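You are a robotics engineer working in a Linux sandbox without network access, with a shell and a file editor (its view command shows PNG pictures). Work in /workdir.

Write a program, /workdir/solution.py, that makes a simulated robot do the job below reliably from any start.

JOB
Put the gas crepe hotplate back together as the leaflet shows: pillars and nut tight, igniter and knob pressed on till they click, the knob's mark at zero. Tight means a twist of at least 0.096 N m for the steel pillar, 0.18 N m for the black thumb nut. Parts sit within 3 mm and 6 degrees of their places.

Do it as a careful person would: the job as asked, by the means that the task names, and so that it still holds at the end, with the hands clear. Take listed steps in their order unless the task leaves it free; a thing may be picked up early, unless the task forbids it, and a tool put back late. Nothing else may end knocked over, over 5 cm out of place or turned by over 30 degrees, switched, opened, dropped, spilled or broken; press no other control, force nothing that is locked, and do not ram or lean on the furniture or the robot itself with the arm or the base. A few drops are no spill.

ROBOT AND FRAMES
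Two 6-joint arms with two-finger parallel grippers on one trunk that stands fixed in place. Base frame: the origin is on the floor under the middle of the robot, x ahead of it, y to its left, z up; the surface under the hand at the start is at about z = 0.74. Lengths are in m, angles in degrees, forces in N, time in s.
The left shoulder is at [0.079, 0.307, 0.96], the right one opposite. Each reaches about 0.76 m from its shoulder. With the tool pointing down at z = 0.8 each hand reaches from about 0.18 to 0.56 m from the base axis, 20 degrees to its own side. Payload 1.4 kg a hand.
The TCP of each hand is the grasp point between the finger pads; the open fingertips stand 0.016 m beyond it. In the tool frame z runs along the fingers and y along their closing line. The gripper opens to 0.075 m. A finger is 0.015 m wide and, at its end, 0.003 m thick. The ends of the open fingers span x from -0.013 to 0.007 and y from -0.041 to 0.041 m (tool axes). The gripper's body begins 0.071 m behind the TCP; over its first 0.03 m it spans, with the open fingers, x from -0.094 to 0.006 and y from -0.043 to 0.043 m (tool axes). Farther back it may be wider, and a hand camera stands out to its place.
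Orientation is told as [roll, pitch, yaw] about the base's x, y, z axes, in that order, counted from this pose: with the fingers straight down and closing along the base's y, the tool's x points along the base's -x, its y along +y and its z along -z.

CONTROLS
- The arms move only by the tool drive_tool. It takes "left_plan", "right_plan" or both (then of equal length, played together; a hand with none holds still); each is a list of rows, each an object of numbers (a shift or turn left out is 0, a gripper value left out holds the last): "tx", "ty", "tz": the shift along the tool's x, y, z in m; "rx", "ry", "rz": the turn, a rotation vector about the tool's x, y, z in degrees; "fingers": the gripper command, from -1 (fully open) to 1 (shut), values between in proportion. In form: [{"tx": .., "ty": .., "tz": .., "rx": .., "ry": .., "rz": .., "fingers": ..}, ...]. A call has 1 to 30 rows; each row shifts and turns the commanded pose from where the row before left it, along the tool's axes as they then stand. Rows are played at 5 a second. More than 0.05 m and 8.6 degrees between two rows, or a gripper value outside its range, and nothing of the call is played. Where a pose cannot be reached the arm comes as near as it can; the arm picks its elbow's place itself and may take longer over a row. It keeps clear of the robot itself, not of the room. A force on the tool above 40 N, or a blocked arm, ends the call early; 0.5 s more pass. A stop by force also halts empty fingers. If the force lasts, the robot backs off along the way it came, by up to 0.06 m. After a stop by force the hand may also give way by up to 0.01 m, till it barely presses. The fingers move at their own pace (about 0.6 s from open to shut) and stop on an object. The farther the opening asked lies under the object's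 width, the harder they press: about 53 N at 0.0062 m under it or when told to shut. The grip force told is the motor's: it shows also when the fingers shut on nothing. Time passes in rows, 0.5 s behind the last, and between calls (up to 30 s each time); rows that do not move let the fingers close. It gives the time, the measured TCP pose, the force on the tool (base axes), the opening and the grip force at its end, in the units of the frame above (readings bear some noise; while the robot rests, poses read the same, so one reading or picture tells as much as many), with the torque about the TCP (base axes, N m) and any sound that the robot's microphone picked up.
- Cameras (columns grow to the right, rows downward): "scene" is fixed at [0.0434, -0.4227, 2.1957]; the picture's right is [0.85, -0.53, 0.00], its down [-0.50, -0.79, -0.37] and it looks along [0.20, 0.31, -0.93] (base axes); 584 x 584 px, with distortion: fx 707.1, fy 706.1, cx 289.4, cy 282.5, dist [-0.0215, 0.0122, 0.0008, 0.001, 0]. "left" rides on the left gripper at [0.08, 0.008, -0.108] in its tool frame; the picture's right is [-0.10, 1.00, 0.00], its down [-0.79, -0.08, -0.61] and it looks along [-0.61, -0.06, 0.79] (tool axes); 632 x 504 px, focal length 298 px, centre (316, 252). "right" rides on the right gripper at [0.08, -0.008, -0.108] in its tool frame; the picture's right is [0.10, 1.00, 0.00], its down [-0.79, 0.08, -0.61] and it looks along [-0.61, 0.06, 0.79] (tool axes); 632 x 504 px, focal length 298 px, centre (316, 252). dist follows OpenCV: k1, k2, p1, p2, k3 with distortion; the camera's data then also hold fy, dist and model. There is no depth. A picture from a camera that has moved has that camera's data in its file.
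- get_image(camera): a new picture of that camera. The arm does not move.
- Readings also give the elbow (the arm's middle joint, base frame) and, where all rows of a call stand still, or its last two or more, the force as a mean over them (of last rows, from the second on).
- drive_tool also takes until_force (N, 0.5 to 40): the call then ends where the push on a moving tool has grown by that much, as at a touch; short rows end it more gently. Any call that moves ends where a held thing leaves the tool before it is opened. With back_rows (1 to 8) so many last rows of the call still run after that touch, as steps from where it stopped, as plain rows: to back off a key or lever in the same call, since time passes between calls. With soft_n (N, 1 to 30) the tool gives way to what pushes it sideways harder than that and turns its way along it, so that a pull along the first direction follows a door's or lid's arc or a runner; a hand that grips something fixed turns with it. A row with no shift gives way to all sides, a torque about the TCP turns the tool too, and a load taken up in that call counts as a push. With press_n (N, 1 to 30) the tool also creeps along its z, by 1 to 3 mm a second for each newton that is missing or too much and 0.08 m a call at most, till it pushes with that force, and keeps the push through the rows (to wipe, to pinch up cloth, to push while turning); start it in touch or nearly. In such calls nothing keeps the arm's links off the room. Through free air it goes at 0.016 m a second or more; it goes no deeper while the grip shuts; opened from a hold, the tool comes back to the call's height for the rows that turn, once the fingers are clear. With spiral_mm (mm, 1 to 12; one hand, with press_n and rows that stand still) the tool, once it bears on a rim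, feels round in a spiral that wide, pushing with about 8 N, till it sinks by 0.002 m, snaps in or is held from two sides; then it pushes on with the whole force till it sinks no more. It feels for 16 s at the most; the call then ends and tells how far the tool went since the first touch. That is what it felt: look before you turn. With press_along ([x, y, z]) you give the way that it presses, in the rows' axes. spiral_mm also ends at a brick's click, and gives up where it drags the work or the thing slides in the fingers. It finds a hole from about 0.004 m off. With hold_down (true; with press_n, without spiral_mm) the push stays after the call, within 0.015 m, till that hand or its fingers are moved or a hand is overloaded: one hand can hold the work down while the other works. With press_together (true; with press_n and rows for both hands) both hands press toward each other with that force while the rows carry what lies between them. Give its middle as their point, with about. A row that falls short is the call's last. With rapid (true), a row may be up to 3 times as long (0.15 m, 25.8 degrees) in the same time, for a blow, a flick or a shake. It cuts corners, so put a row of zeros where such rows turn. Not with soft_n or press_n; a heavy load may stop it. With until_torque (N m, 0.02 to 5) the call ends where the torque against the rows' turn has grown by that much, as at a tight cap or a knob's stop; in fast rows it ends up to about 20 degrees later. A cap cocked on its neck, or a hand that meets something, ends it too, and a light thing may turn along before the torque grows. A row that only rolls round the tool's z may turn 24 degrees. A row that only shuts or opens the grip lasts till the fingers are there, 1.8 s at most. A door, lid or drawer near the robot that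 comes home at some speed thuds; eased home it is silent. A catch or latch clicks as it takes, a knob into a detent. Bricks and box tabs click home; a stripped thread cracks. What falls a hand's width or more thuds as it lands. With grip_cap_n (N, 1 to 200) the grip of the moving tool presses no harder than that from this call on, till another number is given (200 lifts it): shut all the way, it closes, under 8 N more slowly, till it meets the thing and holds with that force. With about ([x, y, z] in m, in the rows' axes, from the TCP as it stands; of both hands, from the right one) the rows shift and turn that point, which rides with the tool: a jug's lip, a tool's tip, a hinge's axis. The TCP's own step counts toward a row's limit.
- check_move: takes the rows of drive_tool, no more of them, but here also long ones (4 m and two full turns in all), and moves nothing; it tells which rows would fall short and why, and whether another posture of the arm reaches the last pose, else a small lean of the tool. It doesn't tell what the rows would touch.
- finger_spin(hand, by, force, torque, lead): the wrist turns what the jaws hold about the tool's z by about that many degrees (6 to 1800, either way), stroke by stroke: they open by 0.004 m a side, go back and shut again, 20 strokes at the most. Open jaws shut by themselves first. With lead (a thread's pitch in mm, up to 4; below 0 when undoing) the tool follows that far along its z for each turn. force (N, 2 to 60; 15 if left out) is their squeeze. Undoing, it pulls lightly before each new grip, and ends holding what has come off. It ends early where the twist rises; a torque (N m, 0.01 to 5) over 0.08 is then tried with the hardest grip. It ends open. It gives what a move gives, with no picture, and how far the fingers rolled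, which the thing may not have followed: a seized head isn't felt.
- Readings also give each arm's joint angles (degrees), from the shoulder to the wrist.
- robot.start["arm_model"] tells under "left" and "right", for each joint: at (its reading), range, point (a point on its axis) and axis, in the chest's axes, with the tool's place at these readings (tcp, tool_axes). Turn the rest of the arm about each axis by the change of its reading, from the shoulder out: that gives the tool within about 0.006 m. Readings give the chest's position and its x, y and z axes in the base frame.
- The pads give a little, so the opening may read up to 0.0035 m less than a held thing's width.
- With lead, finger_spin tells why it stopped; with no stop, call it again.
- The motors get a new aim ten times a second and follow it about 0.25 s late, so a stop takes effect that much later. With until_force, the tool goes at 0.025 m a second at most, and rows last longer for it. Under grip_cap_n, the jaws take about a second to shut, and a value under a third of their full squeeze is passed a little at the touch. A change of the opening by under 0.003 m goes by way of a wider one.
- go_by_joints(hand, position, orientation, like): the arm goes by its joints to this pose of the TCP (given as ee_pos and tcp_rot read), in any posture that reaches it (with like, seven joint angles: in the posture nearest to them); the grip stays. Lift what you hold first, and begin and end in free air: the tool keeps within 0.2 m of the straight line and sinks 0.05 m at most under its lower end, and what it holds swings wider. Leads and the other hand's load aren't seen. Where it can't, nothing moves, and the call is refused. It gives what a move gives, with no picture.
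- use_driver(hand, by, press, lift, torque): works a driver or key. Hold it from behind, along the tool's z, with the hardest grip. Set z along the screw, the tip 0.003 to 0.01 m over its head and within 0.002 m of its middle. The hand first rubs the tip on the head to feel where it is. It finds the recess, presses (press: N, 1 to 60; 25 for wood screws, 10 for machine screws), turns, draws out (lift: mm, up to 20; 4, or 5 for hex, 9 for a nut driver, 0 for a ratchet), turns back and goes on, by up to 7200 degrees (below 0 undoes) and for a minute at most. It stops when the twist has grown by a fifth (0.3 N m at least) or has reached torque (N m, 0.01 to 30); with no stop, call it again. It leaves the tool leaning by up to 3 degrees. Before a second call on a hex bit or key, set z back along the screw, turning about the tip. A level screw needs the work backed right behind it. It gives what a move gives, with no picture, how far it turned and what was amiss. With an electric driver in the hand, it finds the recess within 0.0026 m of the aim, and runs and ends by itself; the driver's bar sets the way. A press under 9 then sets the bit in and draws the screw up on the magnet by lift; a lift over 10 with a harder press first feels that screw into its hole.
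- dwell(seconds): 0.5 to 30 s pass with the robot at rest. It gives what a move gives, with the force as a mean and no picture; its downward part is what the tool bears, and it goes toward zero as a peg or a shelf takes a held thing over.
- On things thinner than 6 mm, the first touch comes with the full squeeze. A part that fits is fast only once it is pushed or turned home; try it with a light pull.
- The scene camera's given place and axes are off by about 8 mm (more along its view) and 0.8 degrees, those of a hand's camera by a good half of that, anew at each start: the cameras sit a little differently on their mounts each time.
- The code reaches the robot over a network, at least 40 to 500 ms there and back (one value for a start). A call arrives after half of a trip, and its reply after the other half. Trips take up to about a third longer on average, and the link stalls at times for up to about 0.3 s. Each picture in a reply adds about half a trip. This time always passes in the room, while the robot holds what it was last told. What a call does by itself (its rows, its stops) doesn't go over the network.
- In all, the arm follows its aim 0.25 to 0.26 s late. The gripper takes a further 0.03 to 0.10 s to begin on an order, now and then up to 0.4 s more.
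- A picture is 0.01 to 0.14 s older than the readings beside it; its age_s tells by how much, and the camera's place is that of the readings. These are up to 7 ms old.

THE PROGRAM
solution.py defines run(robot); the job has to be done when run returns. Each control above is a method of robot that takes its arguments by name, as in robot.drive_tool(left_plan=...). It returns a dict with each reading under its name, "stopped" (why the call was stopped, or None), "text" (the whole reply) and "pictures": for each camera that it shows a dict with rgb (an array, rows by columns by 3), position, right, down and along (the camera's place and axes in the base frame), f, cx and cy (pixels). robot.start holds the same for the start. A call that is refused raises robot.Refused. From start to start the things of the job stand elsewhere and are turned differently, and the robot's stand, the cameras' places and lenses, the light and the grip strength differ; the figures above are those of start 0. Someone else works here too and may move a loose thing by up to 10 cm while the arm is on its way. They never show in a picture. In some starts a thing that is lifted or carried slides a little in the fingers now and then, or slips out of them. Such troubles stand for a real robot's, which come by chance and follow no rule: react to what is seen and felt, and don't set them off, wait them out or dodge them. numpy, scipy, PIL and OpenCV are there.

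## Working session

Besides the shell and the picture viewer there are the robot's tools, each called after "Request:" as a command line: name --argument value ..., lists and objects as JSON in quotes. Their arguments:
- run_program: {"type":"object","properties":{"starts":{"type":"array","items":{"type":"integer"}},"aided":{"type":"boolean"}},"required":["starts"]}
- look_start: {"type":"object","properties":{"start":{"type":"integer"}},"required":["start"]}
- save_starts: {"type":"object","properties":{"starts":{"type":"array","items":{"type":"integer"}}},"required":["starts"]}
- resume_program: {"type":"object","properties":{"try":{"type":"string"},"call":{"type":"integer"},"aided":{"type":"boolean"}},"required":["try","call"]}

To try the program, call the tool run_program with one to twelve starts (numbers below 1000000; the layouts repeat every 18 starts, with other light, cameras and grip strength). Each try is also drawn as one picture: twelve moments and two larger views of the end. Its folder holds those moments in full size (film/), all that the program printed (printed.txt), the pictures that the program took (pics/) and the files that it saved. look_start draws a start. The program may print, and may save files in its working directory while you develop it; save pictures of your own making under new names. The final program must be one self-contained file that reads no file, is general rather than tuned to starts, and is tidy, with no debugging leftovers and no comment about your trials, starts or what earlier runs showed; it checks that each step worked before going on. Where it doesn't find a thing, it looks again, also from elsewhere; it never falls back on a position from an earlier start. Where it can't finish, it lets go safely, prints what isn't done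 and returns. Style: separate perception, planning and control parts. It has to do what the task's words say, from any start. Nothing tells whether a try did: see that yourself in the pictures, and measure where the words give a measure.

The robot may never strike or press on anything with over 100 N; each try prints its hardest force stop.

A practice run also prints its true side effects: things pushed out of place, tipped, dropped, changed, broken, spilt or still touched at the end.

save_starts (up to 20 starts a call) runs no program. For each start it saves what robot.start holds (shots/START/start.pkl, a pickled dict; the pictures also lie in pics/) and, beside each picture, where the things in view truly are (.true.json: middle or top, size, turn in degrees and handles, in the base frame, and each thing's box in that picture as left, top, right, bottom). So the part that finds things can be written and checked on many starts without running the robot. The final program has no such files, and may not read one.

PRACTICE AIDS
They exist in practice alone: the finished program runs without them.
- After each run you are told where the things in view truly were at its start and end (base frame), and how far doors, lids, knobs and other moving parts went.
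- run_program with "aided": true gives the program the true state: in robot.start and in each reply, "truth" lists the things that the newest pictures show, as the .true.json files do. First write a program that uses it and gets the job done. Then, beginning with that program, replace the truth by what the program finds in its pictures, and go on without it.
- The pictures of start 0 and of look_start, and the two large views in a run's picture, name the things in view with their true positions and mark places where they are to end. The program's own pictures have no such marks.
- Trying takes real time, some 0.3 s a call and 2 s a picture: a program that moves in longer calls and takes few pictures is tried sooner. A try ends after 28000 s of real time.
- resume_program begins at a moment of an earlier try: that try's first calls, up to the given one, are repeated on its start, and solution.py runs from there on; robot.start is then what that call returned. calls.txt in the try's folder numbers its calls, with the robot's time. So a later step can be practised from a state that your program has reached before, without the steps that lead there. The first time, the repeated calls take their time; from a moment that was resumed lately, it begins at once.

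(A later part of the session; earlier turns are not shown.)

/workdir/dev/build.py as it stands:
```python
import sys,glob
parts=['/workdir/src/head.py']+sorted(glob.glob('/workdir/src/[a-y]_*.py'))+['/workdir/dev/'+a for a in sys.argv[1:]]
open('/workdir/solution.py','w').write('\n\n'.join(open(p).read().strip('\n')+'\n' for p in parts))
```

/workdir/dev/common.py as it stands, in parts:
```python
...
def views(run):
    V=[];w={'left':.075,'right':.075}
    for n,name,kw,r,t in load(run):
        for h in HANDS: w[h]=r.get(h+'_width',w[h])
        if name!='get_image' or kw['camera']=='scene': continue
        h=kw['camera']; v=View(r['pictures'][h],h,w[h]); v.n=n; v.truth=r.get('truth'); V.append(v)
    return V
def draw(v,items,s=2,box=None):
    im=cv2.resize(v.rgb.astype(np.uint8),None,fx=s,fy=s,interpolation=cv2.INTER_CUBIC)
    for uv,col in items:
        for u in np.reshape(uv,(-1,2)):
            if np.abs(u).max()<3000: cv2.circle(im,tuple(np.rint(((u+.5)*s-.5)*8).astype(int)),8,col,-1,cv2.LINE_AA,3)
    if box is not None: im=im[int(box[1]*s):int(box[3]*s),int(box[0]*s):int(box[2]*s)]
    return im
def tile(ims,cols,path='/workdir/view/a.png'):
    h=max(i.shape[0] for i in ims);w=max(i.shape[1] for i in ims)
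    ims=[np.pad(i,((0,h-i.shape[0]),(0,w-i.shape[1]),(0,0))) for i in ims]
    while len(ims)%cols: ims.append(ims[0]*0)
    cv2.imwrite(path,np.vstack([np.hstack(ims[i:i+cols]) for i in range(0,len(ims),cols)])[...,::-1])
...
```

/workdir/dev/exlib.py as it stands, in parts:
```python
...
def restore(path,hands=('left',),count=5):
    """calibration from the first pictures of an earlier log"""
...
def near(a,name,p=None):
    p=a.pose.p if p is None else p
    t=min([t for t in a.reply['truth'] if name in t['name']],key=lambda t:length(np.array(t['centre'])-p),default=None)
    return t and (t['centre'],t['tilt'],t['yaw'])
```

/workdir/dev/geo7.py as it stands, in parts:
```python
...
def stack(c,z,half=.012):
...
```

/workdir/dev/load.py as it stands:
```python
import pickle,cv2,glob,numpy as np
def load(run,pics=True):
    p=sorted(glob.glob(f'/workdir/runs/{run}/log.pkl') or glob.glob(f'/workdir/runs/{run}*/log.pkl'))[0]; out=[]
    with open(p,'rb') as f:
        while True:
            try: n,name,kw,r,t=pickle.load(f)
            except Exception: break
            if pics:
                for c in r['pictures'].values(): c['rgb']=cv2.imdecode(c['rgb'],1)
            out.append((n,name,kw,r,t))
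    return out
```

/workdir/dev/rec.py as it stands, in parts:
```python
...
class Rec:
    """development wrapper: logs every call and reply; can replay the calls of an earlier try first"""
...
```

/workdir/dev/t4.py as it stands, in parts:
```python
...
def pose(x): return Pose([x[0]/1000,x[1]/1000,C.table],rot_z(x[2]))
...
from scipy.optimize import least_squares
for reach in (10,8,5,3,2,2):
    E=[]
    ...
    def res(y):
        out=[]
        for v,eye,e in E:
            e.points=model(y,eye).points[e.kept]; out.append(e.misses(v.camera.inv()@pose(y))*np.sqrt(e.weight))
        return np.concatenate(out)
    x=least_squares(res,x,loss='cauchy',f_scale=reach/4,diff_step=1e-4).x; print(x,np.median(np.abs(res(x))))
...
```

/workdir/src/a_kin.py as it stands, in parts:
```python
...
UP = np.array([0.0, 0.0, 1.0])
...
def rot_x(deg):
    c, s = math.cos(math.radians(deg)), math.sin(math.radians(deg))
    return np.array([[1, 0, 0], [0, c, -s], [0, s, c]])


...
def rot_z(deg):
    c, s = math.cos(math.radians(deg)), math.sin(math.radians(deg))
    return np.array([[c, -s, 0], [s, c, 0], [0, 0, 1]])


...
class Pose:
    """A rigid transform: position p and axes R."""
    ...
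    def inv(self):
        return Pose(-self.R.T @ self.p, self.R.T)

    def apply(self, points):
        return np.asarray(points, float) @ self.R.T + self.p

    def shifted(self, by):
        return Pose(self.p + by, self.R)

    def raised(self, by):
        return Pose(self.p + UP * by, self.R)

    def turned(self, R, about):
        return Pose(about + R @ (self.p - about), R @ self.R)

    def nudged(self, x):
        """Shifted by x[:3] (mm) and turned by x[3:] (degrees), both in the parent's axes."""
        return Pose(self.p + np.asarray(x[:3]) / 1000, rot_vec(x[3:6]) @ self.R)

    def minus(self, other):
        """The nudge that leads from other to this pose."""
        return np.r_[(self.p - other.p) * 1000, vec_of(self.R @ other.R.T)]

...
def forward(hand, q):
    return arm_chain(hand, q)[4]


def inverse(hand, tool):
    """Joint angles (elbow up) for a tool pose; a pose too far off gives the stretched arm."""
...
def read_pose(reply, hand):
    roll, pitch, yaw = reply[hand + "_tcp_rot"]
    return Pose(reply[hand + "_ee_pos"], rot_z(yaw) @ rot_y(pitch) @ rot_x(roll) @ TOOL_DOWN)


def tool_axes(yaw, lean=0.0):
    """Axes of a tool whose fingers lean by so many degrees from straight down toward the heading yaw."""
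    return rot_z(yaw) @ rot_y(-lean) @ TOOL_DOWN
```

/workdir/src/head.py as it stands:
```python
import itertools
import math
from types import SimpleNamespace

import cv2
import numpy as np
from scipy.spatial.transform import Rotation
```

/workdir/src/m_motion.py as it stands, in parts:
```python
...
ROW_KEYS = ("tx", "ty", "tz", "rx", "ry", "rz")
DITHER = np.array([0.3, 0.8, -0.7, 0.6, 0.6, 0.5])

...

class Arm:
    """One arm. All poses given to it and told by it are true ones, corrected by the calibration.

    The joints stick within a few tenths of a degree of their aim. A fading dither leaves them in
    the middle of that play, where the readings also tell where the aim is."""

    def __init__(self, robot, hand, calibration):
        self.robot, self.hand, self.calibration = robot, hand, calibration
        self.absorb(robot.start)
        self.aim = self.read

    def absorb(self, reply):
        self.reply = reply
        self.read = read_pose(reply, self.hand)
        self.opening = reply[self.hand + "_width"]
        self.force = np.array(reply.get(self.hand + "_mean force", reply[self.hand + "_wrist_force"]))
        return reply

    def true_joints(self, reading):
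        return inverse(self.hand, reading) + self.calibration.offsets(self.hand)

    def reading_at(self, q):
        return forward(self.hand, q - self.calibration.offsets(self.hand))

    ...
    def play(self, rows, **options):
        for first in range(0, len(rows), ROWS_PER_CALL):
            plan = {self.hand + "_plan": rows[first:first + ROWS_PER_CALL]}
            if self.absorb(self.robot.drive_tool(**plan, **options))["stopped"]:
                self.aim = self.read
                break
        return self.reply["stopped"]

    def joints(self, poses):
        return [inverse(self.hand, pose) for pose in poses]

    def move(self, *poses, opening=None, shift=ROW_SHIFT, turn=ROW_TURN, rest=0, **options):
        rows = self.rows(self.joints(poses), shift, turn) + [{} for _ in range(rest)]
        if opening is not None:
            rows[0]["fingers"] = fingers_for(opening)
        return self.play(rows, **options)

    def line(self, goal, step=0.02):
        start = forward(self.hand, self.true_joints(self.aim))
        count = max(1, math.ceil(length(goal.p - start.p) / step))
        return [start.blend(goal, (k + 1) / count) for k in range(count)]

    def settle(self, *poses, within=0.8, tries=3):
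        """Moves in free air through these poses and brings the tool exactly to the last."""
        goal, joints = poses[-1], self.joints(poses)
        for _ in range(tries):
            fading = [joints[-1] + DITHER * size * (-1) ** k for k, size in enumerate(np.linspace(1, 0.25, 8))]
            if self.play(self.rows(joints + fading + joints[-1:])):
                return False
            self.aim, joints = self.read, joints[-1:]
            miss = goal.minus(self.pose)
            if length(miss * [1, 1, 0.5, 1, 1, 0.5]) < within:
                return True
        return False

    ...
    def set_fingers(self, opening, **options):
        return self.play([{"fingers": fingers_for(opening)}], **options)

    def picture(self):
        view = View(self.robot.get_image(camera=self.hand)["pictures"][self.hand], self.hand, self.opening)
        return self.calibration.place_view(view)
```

View /workdir/view/a.png

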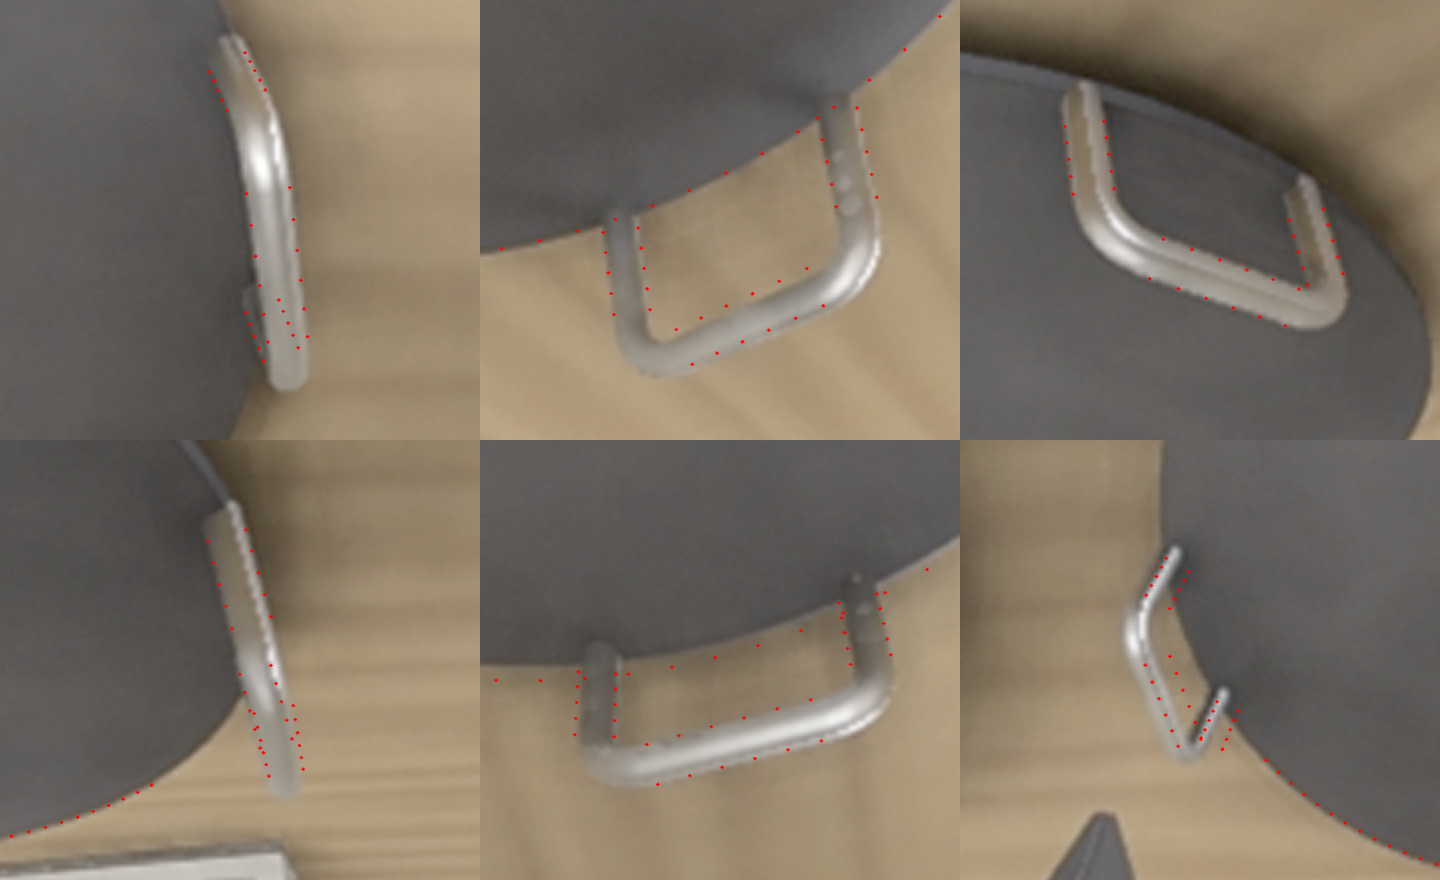

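```bash
cd /workdir/dev; sed -i 's/^x=np.array(\[482.*/x=np.array([481,354,4,120,11,22,124,41.5,117,2.5]); x0=x.copy()/; s/return np.concatenate(out)/return np.concatenate(out+[(y-x0)[[3,6,7,9]]*30])/; s/for reach in (10,8,5,3,2,2)/for reach in (5,4,3,3,2,2)/; s/loss=.cauchy.,f_scale=reach\/4/loss="soft_l1",f_scale=reach\/3/' t4.py; python3 t4.py; cd ..; cat > dev/exB.py <<'E'
def run(robot):
    C=restore('/workdir/runs/006_start0/log.pkl')
    robot=Rec(robot); a=Arm(robot,'left',C)
    def tell(tag,name):
        r=a.reply; d=a.aim.minus(a.read)
        print(robot.n,tag,near(a,name),'p',(a.pose.p-G.p)*1000,'lag',d,'F',a.force,r['left_moment'],'w%.1f g%.0f'%(a.opening*1000,r['left_gripper_force']),r['stopped'] or '',r.get('heard',''))
    PL=Pose([.481,.354,C.table],rot_z(3.7))
    Hd=PL@Pose([0,.124,.0415],rot_x(-13))
    R=tool_axes(0,25); tip=np.array([.019,0,-.025])
    G=Hd@Pose(tip-R@[-.003,0,.017],R)
    a.move(G.raised(.12),opening=.024); a.settle(G.raised(.04)); a.picture(); a.settle(G); a.picture()
    a.set_fingers(0,grip_cap_n=200); tell('grip','plate'); a.picture()
    for z in (.01,.02,.03,.045,.06,.08):
        a.move(G.raised(z),shift=.005,rest=2); tell('lift','plate')
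    a.picture()
    for k in range(3):
        a.aim=a.read; a.move(G.raised(.07),shift=.005,turn=1,rest=3); tell('level','plate')
    a.picture()
    for k in range(3): a.absorb(robot.dwell(seconds=4)); tell('hold','plate')
    a.aim=a.read; a.move(G.raised(.07).turned(rot_x(-8),G.p+UP*.07),shift=.005,turn=1,rest=3); tell('more','plate'); a.picture()
    a.aim=a.read; a.move(a.pose.shifted([0,-.08,.06]),shift=.015,rest=3); tell('carry','plate'); a.picture()
E
python3 dev/build.py rec.py exlib.py exB.py; python3 -c "import solution"
```

```text
[481.2286 354.4045   3.4762 120.0166   8.4754  22.1556 123.2991  41.4262 116.5416   2.4749] 1.1624099773944314
[480.9288 355.3765   3.1809 120.0406   6.6566  22.036  121.9491  41.4418 115.6044   2.5005] 1.2031973954060873
[480.9504 355.5643   3.2059 120.0296   6.4143  22.0066 121.5264  41.4691 115.3716   2.562 ] 0.8988067228083794
[480.9818 355.6289   3.2252 120.0254   6.3839  21.9468 121.4704  41.4739 115.2443   2.544 ] 0.9007427422697216
[480.9025 355.6134   3.2007 120.0239   6.1732  22.0217 121.5671  41.4964 115.1605   2.6565] 0.6292612887655172
[480.8707 355.583    3.1948 120.0325   6.0245  22.0251 121.6007  41.4967 115.1121   2.6592] 0.4901211388483252
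```

Request:
resume_program --try "006_start0" --call 14 --aided true

```text
start 0: the program ran to its end; ended at 73 s after 27 calls; force stops 0; side effects: gg plate is still touched; gg plate does not stay where it was left; picture: runs/012_start0/film.png
truly, at the start (base frame, m): hotplate body middle [0.408, 0.067, 0.787], turned -92.0 degrees; blue drip shield middle [0.512, -0.169, 0.749], turned -88.0 degrees; copper sleeve middle [0.634, -0.005, 0.75], turned 78.0 degrees; star burner middle [0.448, -0.4, 0.751], turned -59.0 degrees; brass flame cap middle [0.327, -0.124, 0.748], turned -176.0 degrees; brass flame cap middle [0.38, -0.264, 0.748], turned -52.0 degrees; brass flame cap middle [0.258, -0.313, 0.748], turned -155.0 degrees; brass flame cap middle [0.378, -0.134, 0.748], turned 66.0 degrees; brass flame cap middle [0.244, -0.243, 0.748], turned -178.0 degrees; brass flame cap middle [0.274, -0.131, 0.748], turned 90.0 degrees; baking plate middle [0.479, 0.351, 0.762], turned -86.0 degrees; steel pillar middle [0.257, 0.546, 0.774], turned -48.0 degrees; steel pillar middle [0.315, 0.428, 0.749], turned 110.0 degrees; steel pillar middle [0.227, 0.395, 0.786], turned 112.0 degrees; white igniter middle [0.242, 0.283, 0.769], turned -87.0 degrees; black thumb nut middle [0.581, -0.318, 0.748], turned -3.0 degrees
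truly, at the end (base frame, m): hotplate body middle [0.408, 0.067, 0.787], turned -92.0 degrees; blue drip shield middle [0.512, -0.169, 0.749], turned -88.0 degrees; copper sleeve middle [0.634, -0.005, 0.75], turned 78.0 degrees; star burner middle [0.448, -0.4, 0.751], turned -59.0 degrees; brass flame cap middle [0.327, -0.124, 0.748], turned -176.0 degrees; brass flame cap middle [0.38, -0.264, 0.748], turned -52.0 degrees; brass flame cap middle [0.258, -0.313, 0.748], turned -155.0 degrees; brass flame cap middle [0.378, -0.134, 0.748], turned 66.0 degrees; brass flame cap middle [0.244, -0.243, 0.748], turned -178.0 degrees; brass flame cap middle [0.274, -0.131, 0.748], turned 90.0 degrees; baking plate middle [0.482, 0.303, 0.847], turned -88.0 degrees; steel pillar middle [0.257, 0.546, 0.774], turned -48.0 degrees; steel pillar middle [0.315, 0.428, 0.749], turned 110.0 degrees; steel pillar middle [0.227, 0.395, 0.786], turned 112.0 degrees; white igniter middle [0.242, 0.283, 0.769], turned -87.0 degrees; black thumb nut middle [0.581, -0.318, 0.748], turned -3.0 degrees
8 grip ([0.475, 0.352, 0.763], 1, -88.0) p [ 0.23  0.33 -0.2 ] lag [ 0.    0.1   0.5  -0.18 -0.04  0.22] F [-1.08 -1.36  0.75] [0.5, -0.02, 0.09] w6.0 g53  
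10 lift ([0.474, 0.352, 0.762], 0, -89.0) p [0.45 1.12 0.49] lag [-0.45 -1.14  9.51 -1.02 -0.32  0.32] F [ 0.58 -1.19 -3.67] [0.46, -0.15, -0.01] w5.9 g53  
11 lift ([0.47, 0.353, 0.762], 0, -88.0) p [-5.62  1.79  1.49] lag [ 5.61 -1.86 18.43 -1.48 -1.84  0.03] F [-0.88 -0.55 -5.89] [0.42, -0.11, -0.01] w5.9 g52  
12 lift ([0.466, 0.355, 0.765], 2, -88.0) p [-9.28  3.08  8.34] lag [ 9.28 -3.18 21.54 -2.17 -2.69 -0.09] F [ 0.76 -0.04 -6.8 ] [0.55, -0.05, 0.04] w6.0 g53  
13 lift ([0.462, 0.36, 0.774], 3, -89.0) p [-11.02   6.6   20.91] lag [11.02 -6.71 23.95 -3.25 -3.08  0.28] F [-0.03 -0.31 -7.45] [0.71, -0.07, -0.01] w6.0 g53  
14 lift ([0.463, 0.361, 0.788], 3, -89.0) p [-9.77  7.54 34.98] lag [ 9.77 -7.64 24.87 -3.24 -3.18  0.28] F [-0.27 -0.19 -7.34] [0.66, -0.04, 0.01] w6.0 g53  
15 lift ([0.463, 0.364, 0.789], 14, -89.0) p [-11.98   4.96  56.21] lag [11.99 -5.08 23.58 -2.64 -3.8  -0.01] F [ 1.32  0.32 -7.01] [0.51, 0.01, -0.04] w6.3 g52  
17 level ([0.473, 0.363, 0.796], 18, -89.0) p [-2.51  1.46 68.85] lag [ 2.53 -1.46  1.08 -0.05 -0.95 -0.03] F [-1.21 -0.61 -6.76] [0.5, 0.08, -0.07] w6.8 g53  
18 level ([0.476, 0.363, 0.798], 19, -89.0) p [-0.32 -0.24 71.85] lag [ 0.33  0.24 -1.82 -0.11  0.27  0.14] F [ 4.95  3.46 -4.94] [0.4, 0.14, -0.05] w6.8 g53  
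19 level ([0.476, 0.363, 0.798], 19, -88.0) p [-0.23 -0.54 71.74] lag [ 0.23  0.54 -1.72  0.    0.19 -0.02] F [-1.5  -0.55 -5.15] [0.45, 0.14, -0.11] w6.8 g53  
21 hold ([0.476, 0.363, 0.798], 19, -88.0) p [-0.23 -0.54 71.84] lag [ 0.23  0.54 -1.82  0.    0.19 -0.02] F [-0.09  0.34 -4.94] [0.46, 0.14, -0.13] w6.8 g52  
22 hold ([0.476, 0.363, 0.798], 19, -88.0) p [-0.13 -0.65 71.94] lag [ 0.13  0.64 -1.92  0.    0.19 -0.02] F [-0.33  0.13 -4.94] [0.46, 0.13, -0.11] w6.8 g53  
23 hold ([0.476, 0.362, 0.798], 19, -88.0) p [-0.13 -0.65 72.04] lag [ 0.13  0.64 -2.02  0.    0.19 -0.12] F [-0.25  0.12 -4.95] [0.42, 0.1, -0.11] w6.8 g54  
24 more ([0.482, 0.367, 0.799], 20, -89.0) p [ 5.05  4.85 70.69] lag [-5.05 -4.82 -0.58 -1.87  1.07  0.37] F [-3.07 -2.53 -5.25] [0.59, 0.07, -0.04] w7.4 g54  
26 carry ([0.482, 0.303, 0.848], 25, -88.0) p [  4.33 -67.4  131.19] lag [ 0.69 -7.67 -0.57  0.39 -0.54 -0.3 ] F [ 1.84  1.2  -6.48] [0.6, 0.01, -0.03] w7.9 g54
```

```bash
cd /workdir/dev; head -7 ../runs/012*/printed.txt; python3 - <<'E'
from common import *
V=views('012_start0')
tile([draw(v,[],1,(40,60,480,400)) for v in V[1:]],3)
E
```

```text
8 grip ([0.475, 0.352, 0.763], 1, -88.0) p [ 0.23  0.33 -0.2 ] lag [ 0.    0.1   0.5  -0.18 -0.04  0.22] F [-1.08 -1.36  0.75] [0.5, -0.02, 0.09] w6.0 g53  
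10 lift ([0.474, 0.352, 0.762], 0, -89.0) p [0.45 1.12 0.49] lag [-0.45 -1.14  9.51 -1.02 -0.32  0.32] F [ 0.58 -1.19 -3.67] [0.46, -0.15, -0.01] w5.9 g53  
11 lift ([0.47, 0.353, 0.762], 0, -88.0) p [-5.62  1.79  1.49] lag [ 5.61 -1.86 18.43 -1.48 -1.84  0.03] F [-0.88 -0.55 -5.89] [0.42, -0.11, -0.01] w5.9 g52  
12 lift ([0.466, 0.355, 0.765], 2, -88.0) p [-9.28  3.08  8.34] lag [ 9.28 -3.18 21.54 -2.17 -2.69 -0.09] F [ 0.76 -0.04 -6.8 ] [0.55, -0.05, 0.04] w6.0 g53  
13 lift ([0.462, 0.36, 0.774], 3, -89.0) p [-11.02   6.6   20.91] lag [11.02 -6.71 23.95 -3.25 -3.08  0.28] F [-0.03 -0.31 -7.45] [0.71, -0.07, -0.01] w6.0 g53  
14 lift ([0.463, 0.361, 0.788], 3, -89.0) p [-9.77  7.54 34.98] lag [ 9.77 -7.64 24.87 -3.24 -3.18  0.28] F [-0.27 -0.19 -7.34] [0.66, -0.04, 0.01] w6.0 g53  
15 lift ([0.463, 0.364, 0.789], 14, -89.0) p [-11.98   4.96  56.21] lag [11.99 -5.08 23.58 -2.64 -3.8  -0.01] F [ 1.32  0.32 -7.01] [0.51, 0.01, -0.04] w6.3 g52  
```

View /workdir/view/a.png

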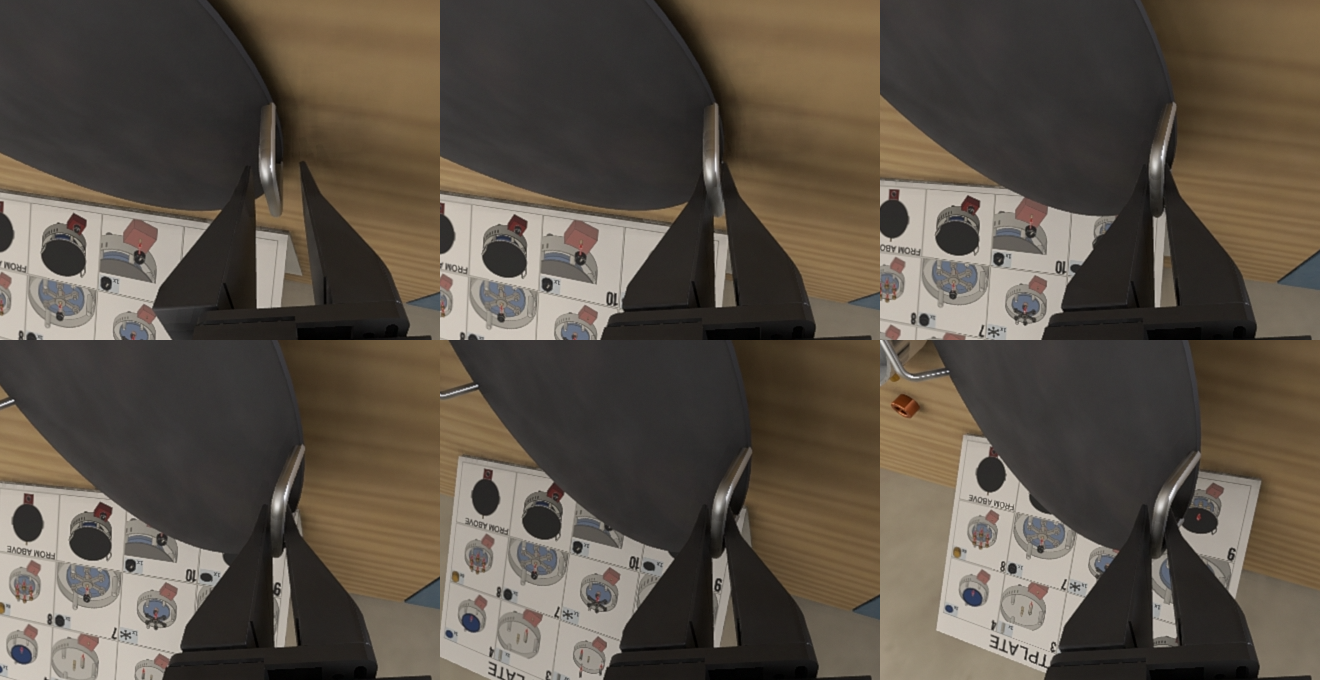

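```bash
cd /workdir/dev; cat > t5.py <<'E'
from common import *
np.set_printoptions(precision=2,suppress=True,linewidth=200)
def jac(h,q):
    P=forward(h,q); J=np.stack([forward(h,q+d).minus(P)/.01 for d in np.eye(6)*.01],1)
    J[:3]*=180/np.pi/1000; return J
import re
X=[];Y=[]
for run,keys in (('010_start0',('z-','drag')),('012_start0',('lift',))):
    L={n:r for n,name,kw,r,t in load(run,False) if name=='drive_tool'}
    for line in open(f'/workdir/runs/{run}/printed.txt'):
        w=line.split()
        if len(w)>2 and w[1].startswith(keys):
            r=L[int(w[0])]; lag=np.array(re.search(r'lag \[(.*?)\]',line).group(1).split(),float)
            P=read_pose(r,'left'); q=inverse('left',P); dq=inverse('left',P.nudged(lag))-q
            tau=-jac('left',q).T@np.r_[r['left_mean force'],r['left_moment']]
            print(w[1],dq,tau); X.append(dq);Y.append(tau)
X=np.radians(X);Y=np.array(Y); print((X*Y).sum(0)/(X*X).sum(0))
E
python3 t5.py
```

```text
z-6 [ 0.02  0.74  0.5  -0.98  0.11 -0.18] [-0.1   1.38  1.14  0.18 -0.01  0.01]
z-12 [ 0.01  1.46  0.77 -1.84  0.06 -0.19] [-0.24  1.97  1.48 -0.06 -0.01  0.01]
z-20 [ 0.04  2.66  0.86 -2.8   0.09  0.04] [-0.28  3.02  1.12 -0.98 -0.   -0.05]
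z-30 [-0.03  3.54  1.8  -4.81  0.01 -0.03] [-0.22  4.83  2.66 -0.64 -0.05  0.01]
z-40 [-0.08  4.65  2.4  -6.52  0.01 -0.28] [-0.2   6.31  3.31 -0.97 -0.07 -0.08]
drag [ 0.02 -0.29  1.    1.1   0.02 -2.36] [-0.17  0.15  1.97  0.87  0.08 -0.3 ]
drag [ 0.11 -0.5   1.25  2.9   0.04 -2.36] [ 0.02 -0.11  2.13  1.06  0.05 -0.3 ]
drag [ 0.1  -0.67  1.31  5.03 -0.08 -2.15] [ 0.42 -0.52  2.66  1.7  -0.   -0.11]
drag [ 0.33 -1.12  1.67  7.16 -0.04 -0.63] [ 0.2   0.81  4.14  2.13 -0.15  0.16]
drag [ 0.41 -1.15  1.5   8.19  0.06  0.65] [ 0.34  0.69  4.07  2.23 -0.15  0.32]
drag [ 0.37 -1.2   1.48  8.51  0.33  0.97] [ 0.29  0.56  4.01  2.25 -0.15  0.37]
drag [ 0.35 -1.08  1.34  8.55  0.49  1.02] [ 0.1   0.37  3.72  2.14 -0.03  0.32]
lift [-0.28 -1.13 -0.22  1.42 -0.99  0.38] [-0.61 -1.25 -0.56  0.22 -0.26  0.2 ]
lift [-0.26 -1.87 -0.86  1.65 -2.14  0.44] [-0.09 -2.42 -1.51 -0.11 -0.51  0.22]
lift [-0.27 -1.87 -1.43  1.74 -3.15  0.61] [-0.11 -2.47 -1.1   0.28 -0.64  0.23]
lift [-0.19 -1.89 -1.78  2.04 -4.1   1.41] [-0.13 -2.8  -1.5   0.16 -0.77  0.32]
lift [-0.17 -2.18 -1.44  1.89 -4.14  1.44] [-0.02 -2.83 -1.62  0.08 -0.77  0.29]
lift [-0.25 -1.78 -1.73  1.09 -4.02  0.98] [-0.14 -2.56 -1.12  0.39 -0.62  0.28]
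[42.83 67.9  94.   14.15 10.53  9.17]
```

```bash
cd /workdir; python3 - <<'E'
s=open('src/m_motion.py').read()
s=s.replace('''DITHER =''','''STIFFNESS = np.radians([80.0, 80.0, 80.0, 10.0, 10.0, 10.0])
DITHER =''')
s=s.replace('''class Arm:''','''def strain(hand, q, force, point):
    """How far beyond q the joints must aim to exert a force at a point (tool frame), in degrees."""
    here = forward(hand, q).apply(point)
    levers = np.array([forward(hand, q + d).apply(point) - here for d in np.eye(6) * 0.01]) / math.radians(0.01)
    return levers @ force / STIFFNESS


class Arm:''')
s=s.replace('''        self.aim = self.read

    def absorb''','''        self.aim = self.read
        self.load = None

    def absorb''')
s=s.replace('''        return [inverse(self.hand, pose) for pose in poses]''','''        return [self.loaded(inverse(self.hand, pose)) for pose in poses]

    def loaded(self, q):
        return q if self.load is None else q + strain(self.hand, q, *self.load)

    def anchor(self):
        self.aim = self.reading_at(self.loaded(self.q))''')
s=s.replace("self.aim, joints = self.read, joints[-1:]","self.anchor()\n            joints = joints[-1:]")
s=s.replace('''        start = forward(self.hand, self.true_joints(self.aim))
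''','''        q = self.true_joints(self.aim)
        start = forward(self.hand, 2 * q - self.loaded(q))
''')
open('src/m_motion.py','w').write(s)
E
cat > dev/exB.py <<'E'
def run(robot):
    C=restore('/workdir/runs/006_start0/log.pkl')
    robot=Rec(robot); a=Arm(robot,'left',C)
    def tell(tag,name):
        r=a.reply
        print(robot.n,tag,near(a,name),'p',a.pose.minus(G),'F',a.force,r['left_moment'],'w%.1f g%.0f'%(a.opening*1000,r['left_gripper_force']),r['stopped'] or '',r.get('heard',''))
    a.move(Pose([.45,.47,.9],tool_axes(0,20)),opening=.024); a.picture(); a.play([{}])
    for x,depth,slant,lean in ((.021,.031,11,25),(.021,.031,4,25),(-.022,.031,11,5),(.021,.031,11,45)):
        c,_,yaw=near(a,'plate')
        PL=Pose([c[0]+.002,c[1]+.0045,C.table],rot_z(yaw+89.3))
        Hd=PL@Pose([0,.1216,.0415],rot_x(-11)); R=tool_axes(0,lean); tip=np.array([x,0,-depth])
        G=Hd@Pose([0,0,-.015],rot_x(11-slant))@Pose(tip+[0,0,.015]-R@[-.002,0,.0165],R)
        print('---',x,depth,slant,lean)
        a.settle(G.shifted(-G.R[:,2]*.05)); a.settle(G); a.picture()
        a.set_fingers(0,grip_cap_n=200); tell('grip','plate'); a.picture()
        com=a.pose.inv().apply(PL.p)
        for w in (3.5,7):
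            a.load=(UP*w,com); a.move(G.raised(.001*w),shift=.003,turn=.7,rest=1); tell('take','plate')
        for z in (.02,.05,.02,.05):
            a.move(G.raised(z),shift=.005,rest=1); tell('lift','plate')
        a.picture()
        a.move(G.raised(.003),shift=.005); a.load=None; a.move(G,shift=.003,turn=.7); tell('down','plate'); a.set_fingers(.024); a.move(G.shifted(-G.R[:,2]*.06))
E
python3 dev/build.py rec.py exlib.py exB.py; python3 -c "import solution"
```

```text
(no output)
```

Request:
resume_program --try "006_start0" --call 14 --aided true

```text
start 0: the program ran to its end; ended at 169 s after 78 calls; force stops 0; side effects: none; picture: runs/013_start0/film.png
truly, at the start (base frame, m): hotplate body middle [0.408, 0.067, 0.787], turned -92.0 degrees; blue drip shield middle [0.512, -0.169, 0.749], turned -88.0 degrees; copper sleeve middle [0.634, -0.005, 0.75], turned 78.0 degrees; star burner middle [0.448, -0.4, 0.751], turned -59.0 degrees; brass flame cap middle [0.327, -0.124, 0.748], turned -176.0 degrees; brass flame cap middle [0.38, -0.264, 0.748], turned -52.0 degrees; brass flame cap middle [0.258, -0.313, 0.748], turned -155.0 degrees; brass flame cap middle [0.378, -0.134, 0.748], turned 66.0 degrees; brass flame cap middle [0.244, -0.243, 0.748], turned -178.0 degrees; brass flame cap middle [0.274, -0.131, 0.748], turned 90.0 degrees; baking plate middle [0.479, 0.351, 0.762], turned -86.0 degrees; steel pillar middle [0.257, 0.546, 0.774], turned -48.0 degrees; steel pillar middle [0.315, 0.428, 0.749], turned 110.0 degrees; steel pillar middle [0.227, 0.395, 0.786], turned 112.0 degrees; white igniter middle [0.242, 0.283, 0.769], turned -87.0 degrees; black thumb nut middle [0.581, -0.318, 0.748], turned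 -3.0 degrees
truly, at the end (base frame, m): hotplate body middle [0.408, 0.067, 0.787], turned -92.0 degrees; blue drip shield middle [0.512, -0.169, 0.749], turned -88.0 degrees; copper sleeve middle [0.634, -0.005, 0.75], turned 78.0 degrees; star burner middle [0.448, -0.4, 0.751], turned -59.0 degrees; brass flame cap middle [0.327, -0.124, 0.748], turned -176.0 degrees; brass flame cap middle [0.38, -0.264, 0.748], turned -52.0 degrees; brass flame cap middle [0.258, -0.313, 0.748], turned -155.0 degrees; brass flame cap middle [0.378, -0.134, 0.748], turned 66.0 degrees; brass flame cap middle [0.244, -0.243, 0.748], turned -178.0 degrees; brass flame cap middle [0.274, -0.131, 0.748], turned 90.0 degrees; baking plate middle [0.479, 0.352, 0.762], turned -86.0 degrees; steel pillar middle [0.257, 0.546, 0.774], turned -48.0 degrees; steel pillar middle [0.315, 0.428, 0.749], turned 110.0 degrees; steel pillar middle [0.227, 0.395, 0.786], turned 112.0 degrees; white igniter middle [0.242, 0.283, 0.769], turned -87.0 degrees; black thumb nut middle [0.581, -0.318, 0.748], turned -3.0 degrees
 -85.0) p [ 3.06 -1.51 28.62 -0.63 -0.86 -0.23] F [ 0.   1.1 -3.9] [0.56, 0.03, -0.05] w5.7 g53  
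33 lift ([0.479, 0.352, 0.793], 6, -85.0) p [-0.14 -3.3  46.44 -0.92 -0.09 -0.21] F [-0.7 -0.8 -7.1] [0.7, -0.05, -0.01] w5.8 g53  
36 down ([0.483, 0.35, 0.764], 1, -84.0) p [ 0.62 -3.64  3.73 -2.73 -0.99  0.9 ] F [1.6 2.5 3.7] [-0.96, 0.11, 0.02] w5.8 g52  
--- -0.022 0.031 11 5
46 grip ([0.483, 0.35, 0.762], 0, -84.0) p [ 1.31  0.27  1.2  -0.05 -0.28  0.11] F [ 0.79 -0.25 -0.08] [0.37, -0.17, 0.01] w5.8 g53  
48 take ([0.483, 0.35, 0.762], 0, -84.0) p [ 0.31 -0.74  1.98 -0.28 -0.12  0.09] F [-0.3 -0.8 -4.4] [0.49, 0.03, 0.0] w5.8 g53  
49 take ([0.481, 0.349, 0.764], 1, -84.0) p [-1.97 -2.56  4.64 -0.84  0.3  -0.04] F [-0.3 -0.5 -6.4] [0.76, 0.22, -0.03] w5.9 g53  
50 lift ([0.481, 0.349, 0.775], 1, -84.0) p [-2.32 -2.94 16.13 -0.84  0.3  -0.04] F [ 0.3 -0.4 -7.3] [0.74, 0.22, -0.07] w5.9 g53  
51 lift ([0.482, 0.349, 0.806], 1, -84.0) p [-1.32 -2.38 46.59 -0.87  0.5  -0.03] F [-0.1  0.1 -7.4] [0.77, 0.2, 0.01] w5.9 g54  
52 lift ([0.484, 0.35, 0.784], 0, -84.0) p [ 0.71 -1.7  24.86 -0.57 -0.16 -0.13] F [-4.  -1.4 -5.8] [0.74, 0.2, 0.01] w5.9 g53  
53 lift ([0.481, 0.349, 0.805], 1, -84.0) p [-1.62 -3.09 45.49 -0.88  0.5  -0.03] F [ 0.2  0.8 -7.1] [0.75, 0.2, -0.03] w5.9 g54  
56 down ([0.483, 0.352, 0.762], 0, -84.0) p [ 0.71  1.77  1.1   0.45 -0.21 -0.15] F [2.  1.6 5. ] [0.14, 0.18, -0.05] w5.8 g53  
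--- 0.021 0.031 11 45
66 grip ([0.483, 0.352, 0.762], 0, -84.0) p [ 1.96  0.87  2.66  0.46 -0.39 -0.19] F [-0.5  -0.77  1.71] [0.39, 0.12, 0.09] w5.6 g53  
68 take ([0.483, 0.352, 0.762], 0, -85.0) p [ 2.44  0.77  3.68  0.38 -0.63 -0.13] F [ 1.1  1.  -4.5] [0.5, -0.05, 0.05] w5.6 g53  
69 take ([0.479, 0.351, 0.763], 0, -85.0) p [ 1.28 -1.53  5.63 -0.27 -0.11 -0.14] F [ 0.2 -0.4 -8. ] [0.77, -0.04, 0.0] w5.7 g53  
70 lift ([0.479, 0.35, 0.776], 1, -85.0) p [ 0.32 -1.01 17.8  -0.37 -0.04 -0.01] F [ 0.  -0.4 -6.9] [0.74, -0.03, 0.0] w5.7 g53  
71 lift ([0.478, 0.35, 0.805], 1, -86.0) p [ 0.12 -1.76 47.25 -0.37 -0.04 -0.01] F [-0.3  0.3 -6.4] [0.75, 0.01, 0.03] w5.7 g53  
72 lift ([0.482, 0.352, 0.784], 0, -86.0) p [ 4.61 -0.38 25.93  0.03 -0.74 -0.18] F [-0.4 -0.2 -6.2] [0.73, 0.04, -0.06] w5.7 g53  
73 lift ([0.479, 0.351, 0.806], 0, -86.0) p [ 2.12 -1.44 48.15 -0.34 -0.13 -0.11] F [ 0.5  0.1 -6.6] [0.72, -0.04, -0.02] w5.7 g53  
76 down ([0.479, 0.352, 0.762], 0, -86.0) p [ 0.28  1.18  3.04  0.4   0.01 -0.12] F [-1.5 -2.6  2.2] [0.27, 0.14, 0.08] w5.6 g53
```

```bash
cd /workdir/dev; head -22 ../runs/013*/printed.txt | cut -c1-190; python3 - <<'E'
from common import *
V=views('013_start0')[1:]
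for v in V: v.rgb=np.clip((v.rgb/255)**.6*255,0,255)
tile([draw(v,[],2,(250,130,390,300)) for v in V],6)
E
```

```text
--- 0.021 0.031 11 25
10 grip ([0.479, 0.35, 0.762], 0, -87.0) p [ 0.01 -1.02  0.53 -0.11  0.08 -0.14] F [-2.97 -2.26  1.56] [0.53, -0.14, 0.04] w5.4 g53  
12 take ([0.478, 0.35, 0.762], 0, -87.0) p [ 0.02 -0.72  1.34  0.09  0.01 -0.16] F [-1.8 -1.  -4.3] [0.55, -0.07, 0.0] w5.4 g52  
13 take ([0.479, 0.35, 0.766], 0, -87.0) p [ 0.82 -1.31  5.85 -0.15 -0.23  0.02] F [ 1.5  1.  -7. ] [0.75, -0.03, -0.02] w5.4 g53  
14 lift ([0.479, 0.35, 0.777], 0, -87.0) p [ 0.56 -1.19 17.64 -0.15 -0.23  0.02] F [ 5.   2.1 -8.7] [0.73, -0.08, -0.01] w5.5 g53  
15 lift ([0.479, 0.35, 0.807], 0, -86.0) p [ 0.27 -1.84 47.3  -0.17 -0.14  0.02] F [-0.3 -0.3 -7.1] [0.76, -0.06, -0.01] w5.5 g53  
16 lift ([0.481, 0.351, 0.786], 1, -87.0) p [ 2.57 -0.26 26.47  0.06 -0.81 -0.05] F [-0.1 -0.9 -5.5] [0.75, 0.01, -0.03] w5.5 g53  
17 lift ([0.478, 0.35, 0.807], 0, -87.0) p [ 0.17 -2.24 46.79 -0.36 -0.07 -0.06] F [-0.2  0.4 -6.3] [0.77, -0.08, -0.04] w5.5 g53  
20 down ([0.48, 0.353, 0.762], 0, -86.0) p [-0.39  1.39  0.43  0.59  0.31  0.08] F [0.3 0.  1.1] [0.24, 0.01, 0.0] w5.4 g53  
--- 0.021 0.031 4 25
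26 grip ([0.48, 0.351, 0.762], 0, -86.0) p [ 0.35 -2.65  1.41 -1.88 -0.54  0.43] F [-0.21  1.58  1.25] [-0.84, -0.07, -0.06] w6.7 g53  
28 take ([0.48, 0.348, 0.765], 1, -86.0) p [ 2.04 -6.03  6.51 -3.47 -1.01  0.87] F [ 0.3  1.9 -1. ] [-0.58, 0.1, -0.05] w5.8 g54  
29 take ([0.481, 0.347, 0.767], 2, -87.0) p [ 4.26 -7.72 11.42 -3.71 -1.24  0.63] F [ 0.3  0.3 -4.3] [0.07, 0.04, -0.01] w5.7 g53  
30 lift ([0.48, 0.348, 0.77], 4, -86.0) p [ 2.42 -7.13 18.79 -2.68 -0.76  0.25] F [-0.9  0.1 -6. ] [0.42, -0.07, 0.0] w5.7 g53  
31 lift ([0.48, 0.352, 0.792], 6, -85.0) p [ 0.24 -2.69 45.84 -1.19 -0.13 -0.03] F [ 0.8  0.8 -7.2] [0.69, -0.08, 0.02] w5.8 g54  
32 lift ([0.483, 0.354, 0.775], 7, -85.0) p [ 3.06 -1.51 28.62 -0.63 -0.86 -0.23] F [ 0.   1.1 -3.9] [0.56, 0.03, -0.05] w5.7 g53  
33 lift ([0.479, 0.352, 0.793], 6, -85.0) p [-0.14 -3.3  46.44 -0.92 -0.09 -0.21] F [-0.7 -0.8 -7.1] [0.7, -0.05, -0.01] w5.8 g53  
36 down ([0.483, 0.35, 0.764], 1, -84.0) p [ 0.62 -3.64  3.73 -2.73 -0.99  0.9 ] F [1.6 2.5 3.7] [-0.96, 0.11, 0.02] w5.8 g52  
--- -0.022 0.031 11 5
46 grip ([0.483, 0.35, 0.762], 0, -84.0) p [ 1.31  0.27  1.2  -0.05 -0.28  0.11] F [ 0.79 -0.25 -0.08] [0.37, -0.17, 0.01] w5.8 g53  
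48 take ([0.483, 0.35, 0.762], 0, -84.0) p [ 0.31 -0.74  1.98 -0.28 -0.12  0.09] F [-0.3 -0.8 -4.4] [0.49, 0.03, 0.0] w5.8 g53  
49 take ([0.481, 0.349, 0.764], 1, -84.0) p [-1.97 -2.56  4.64 -0.84  0.3  -0.04] F [-0.3 -0.5 -6.4] [0.76, 0.22, -0.03] w5.9 g53  
```

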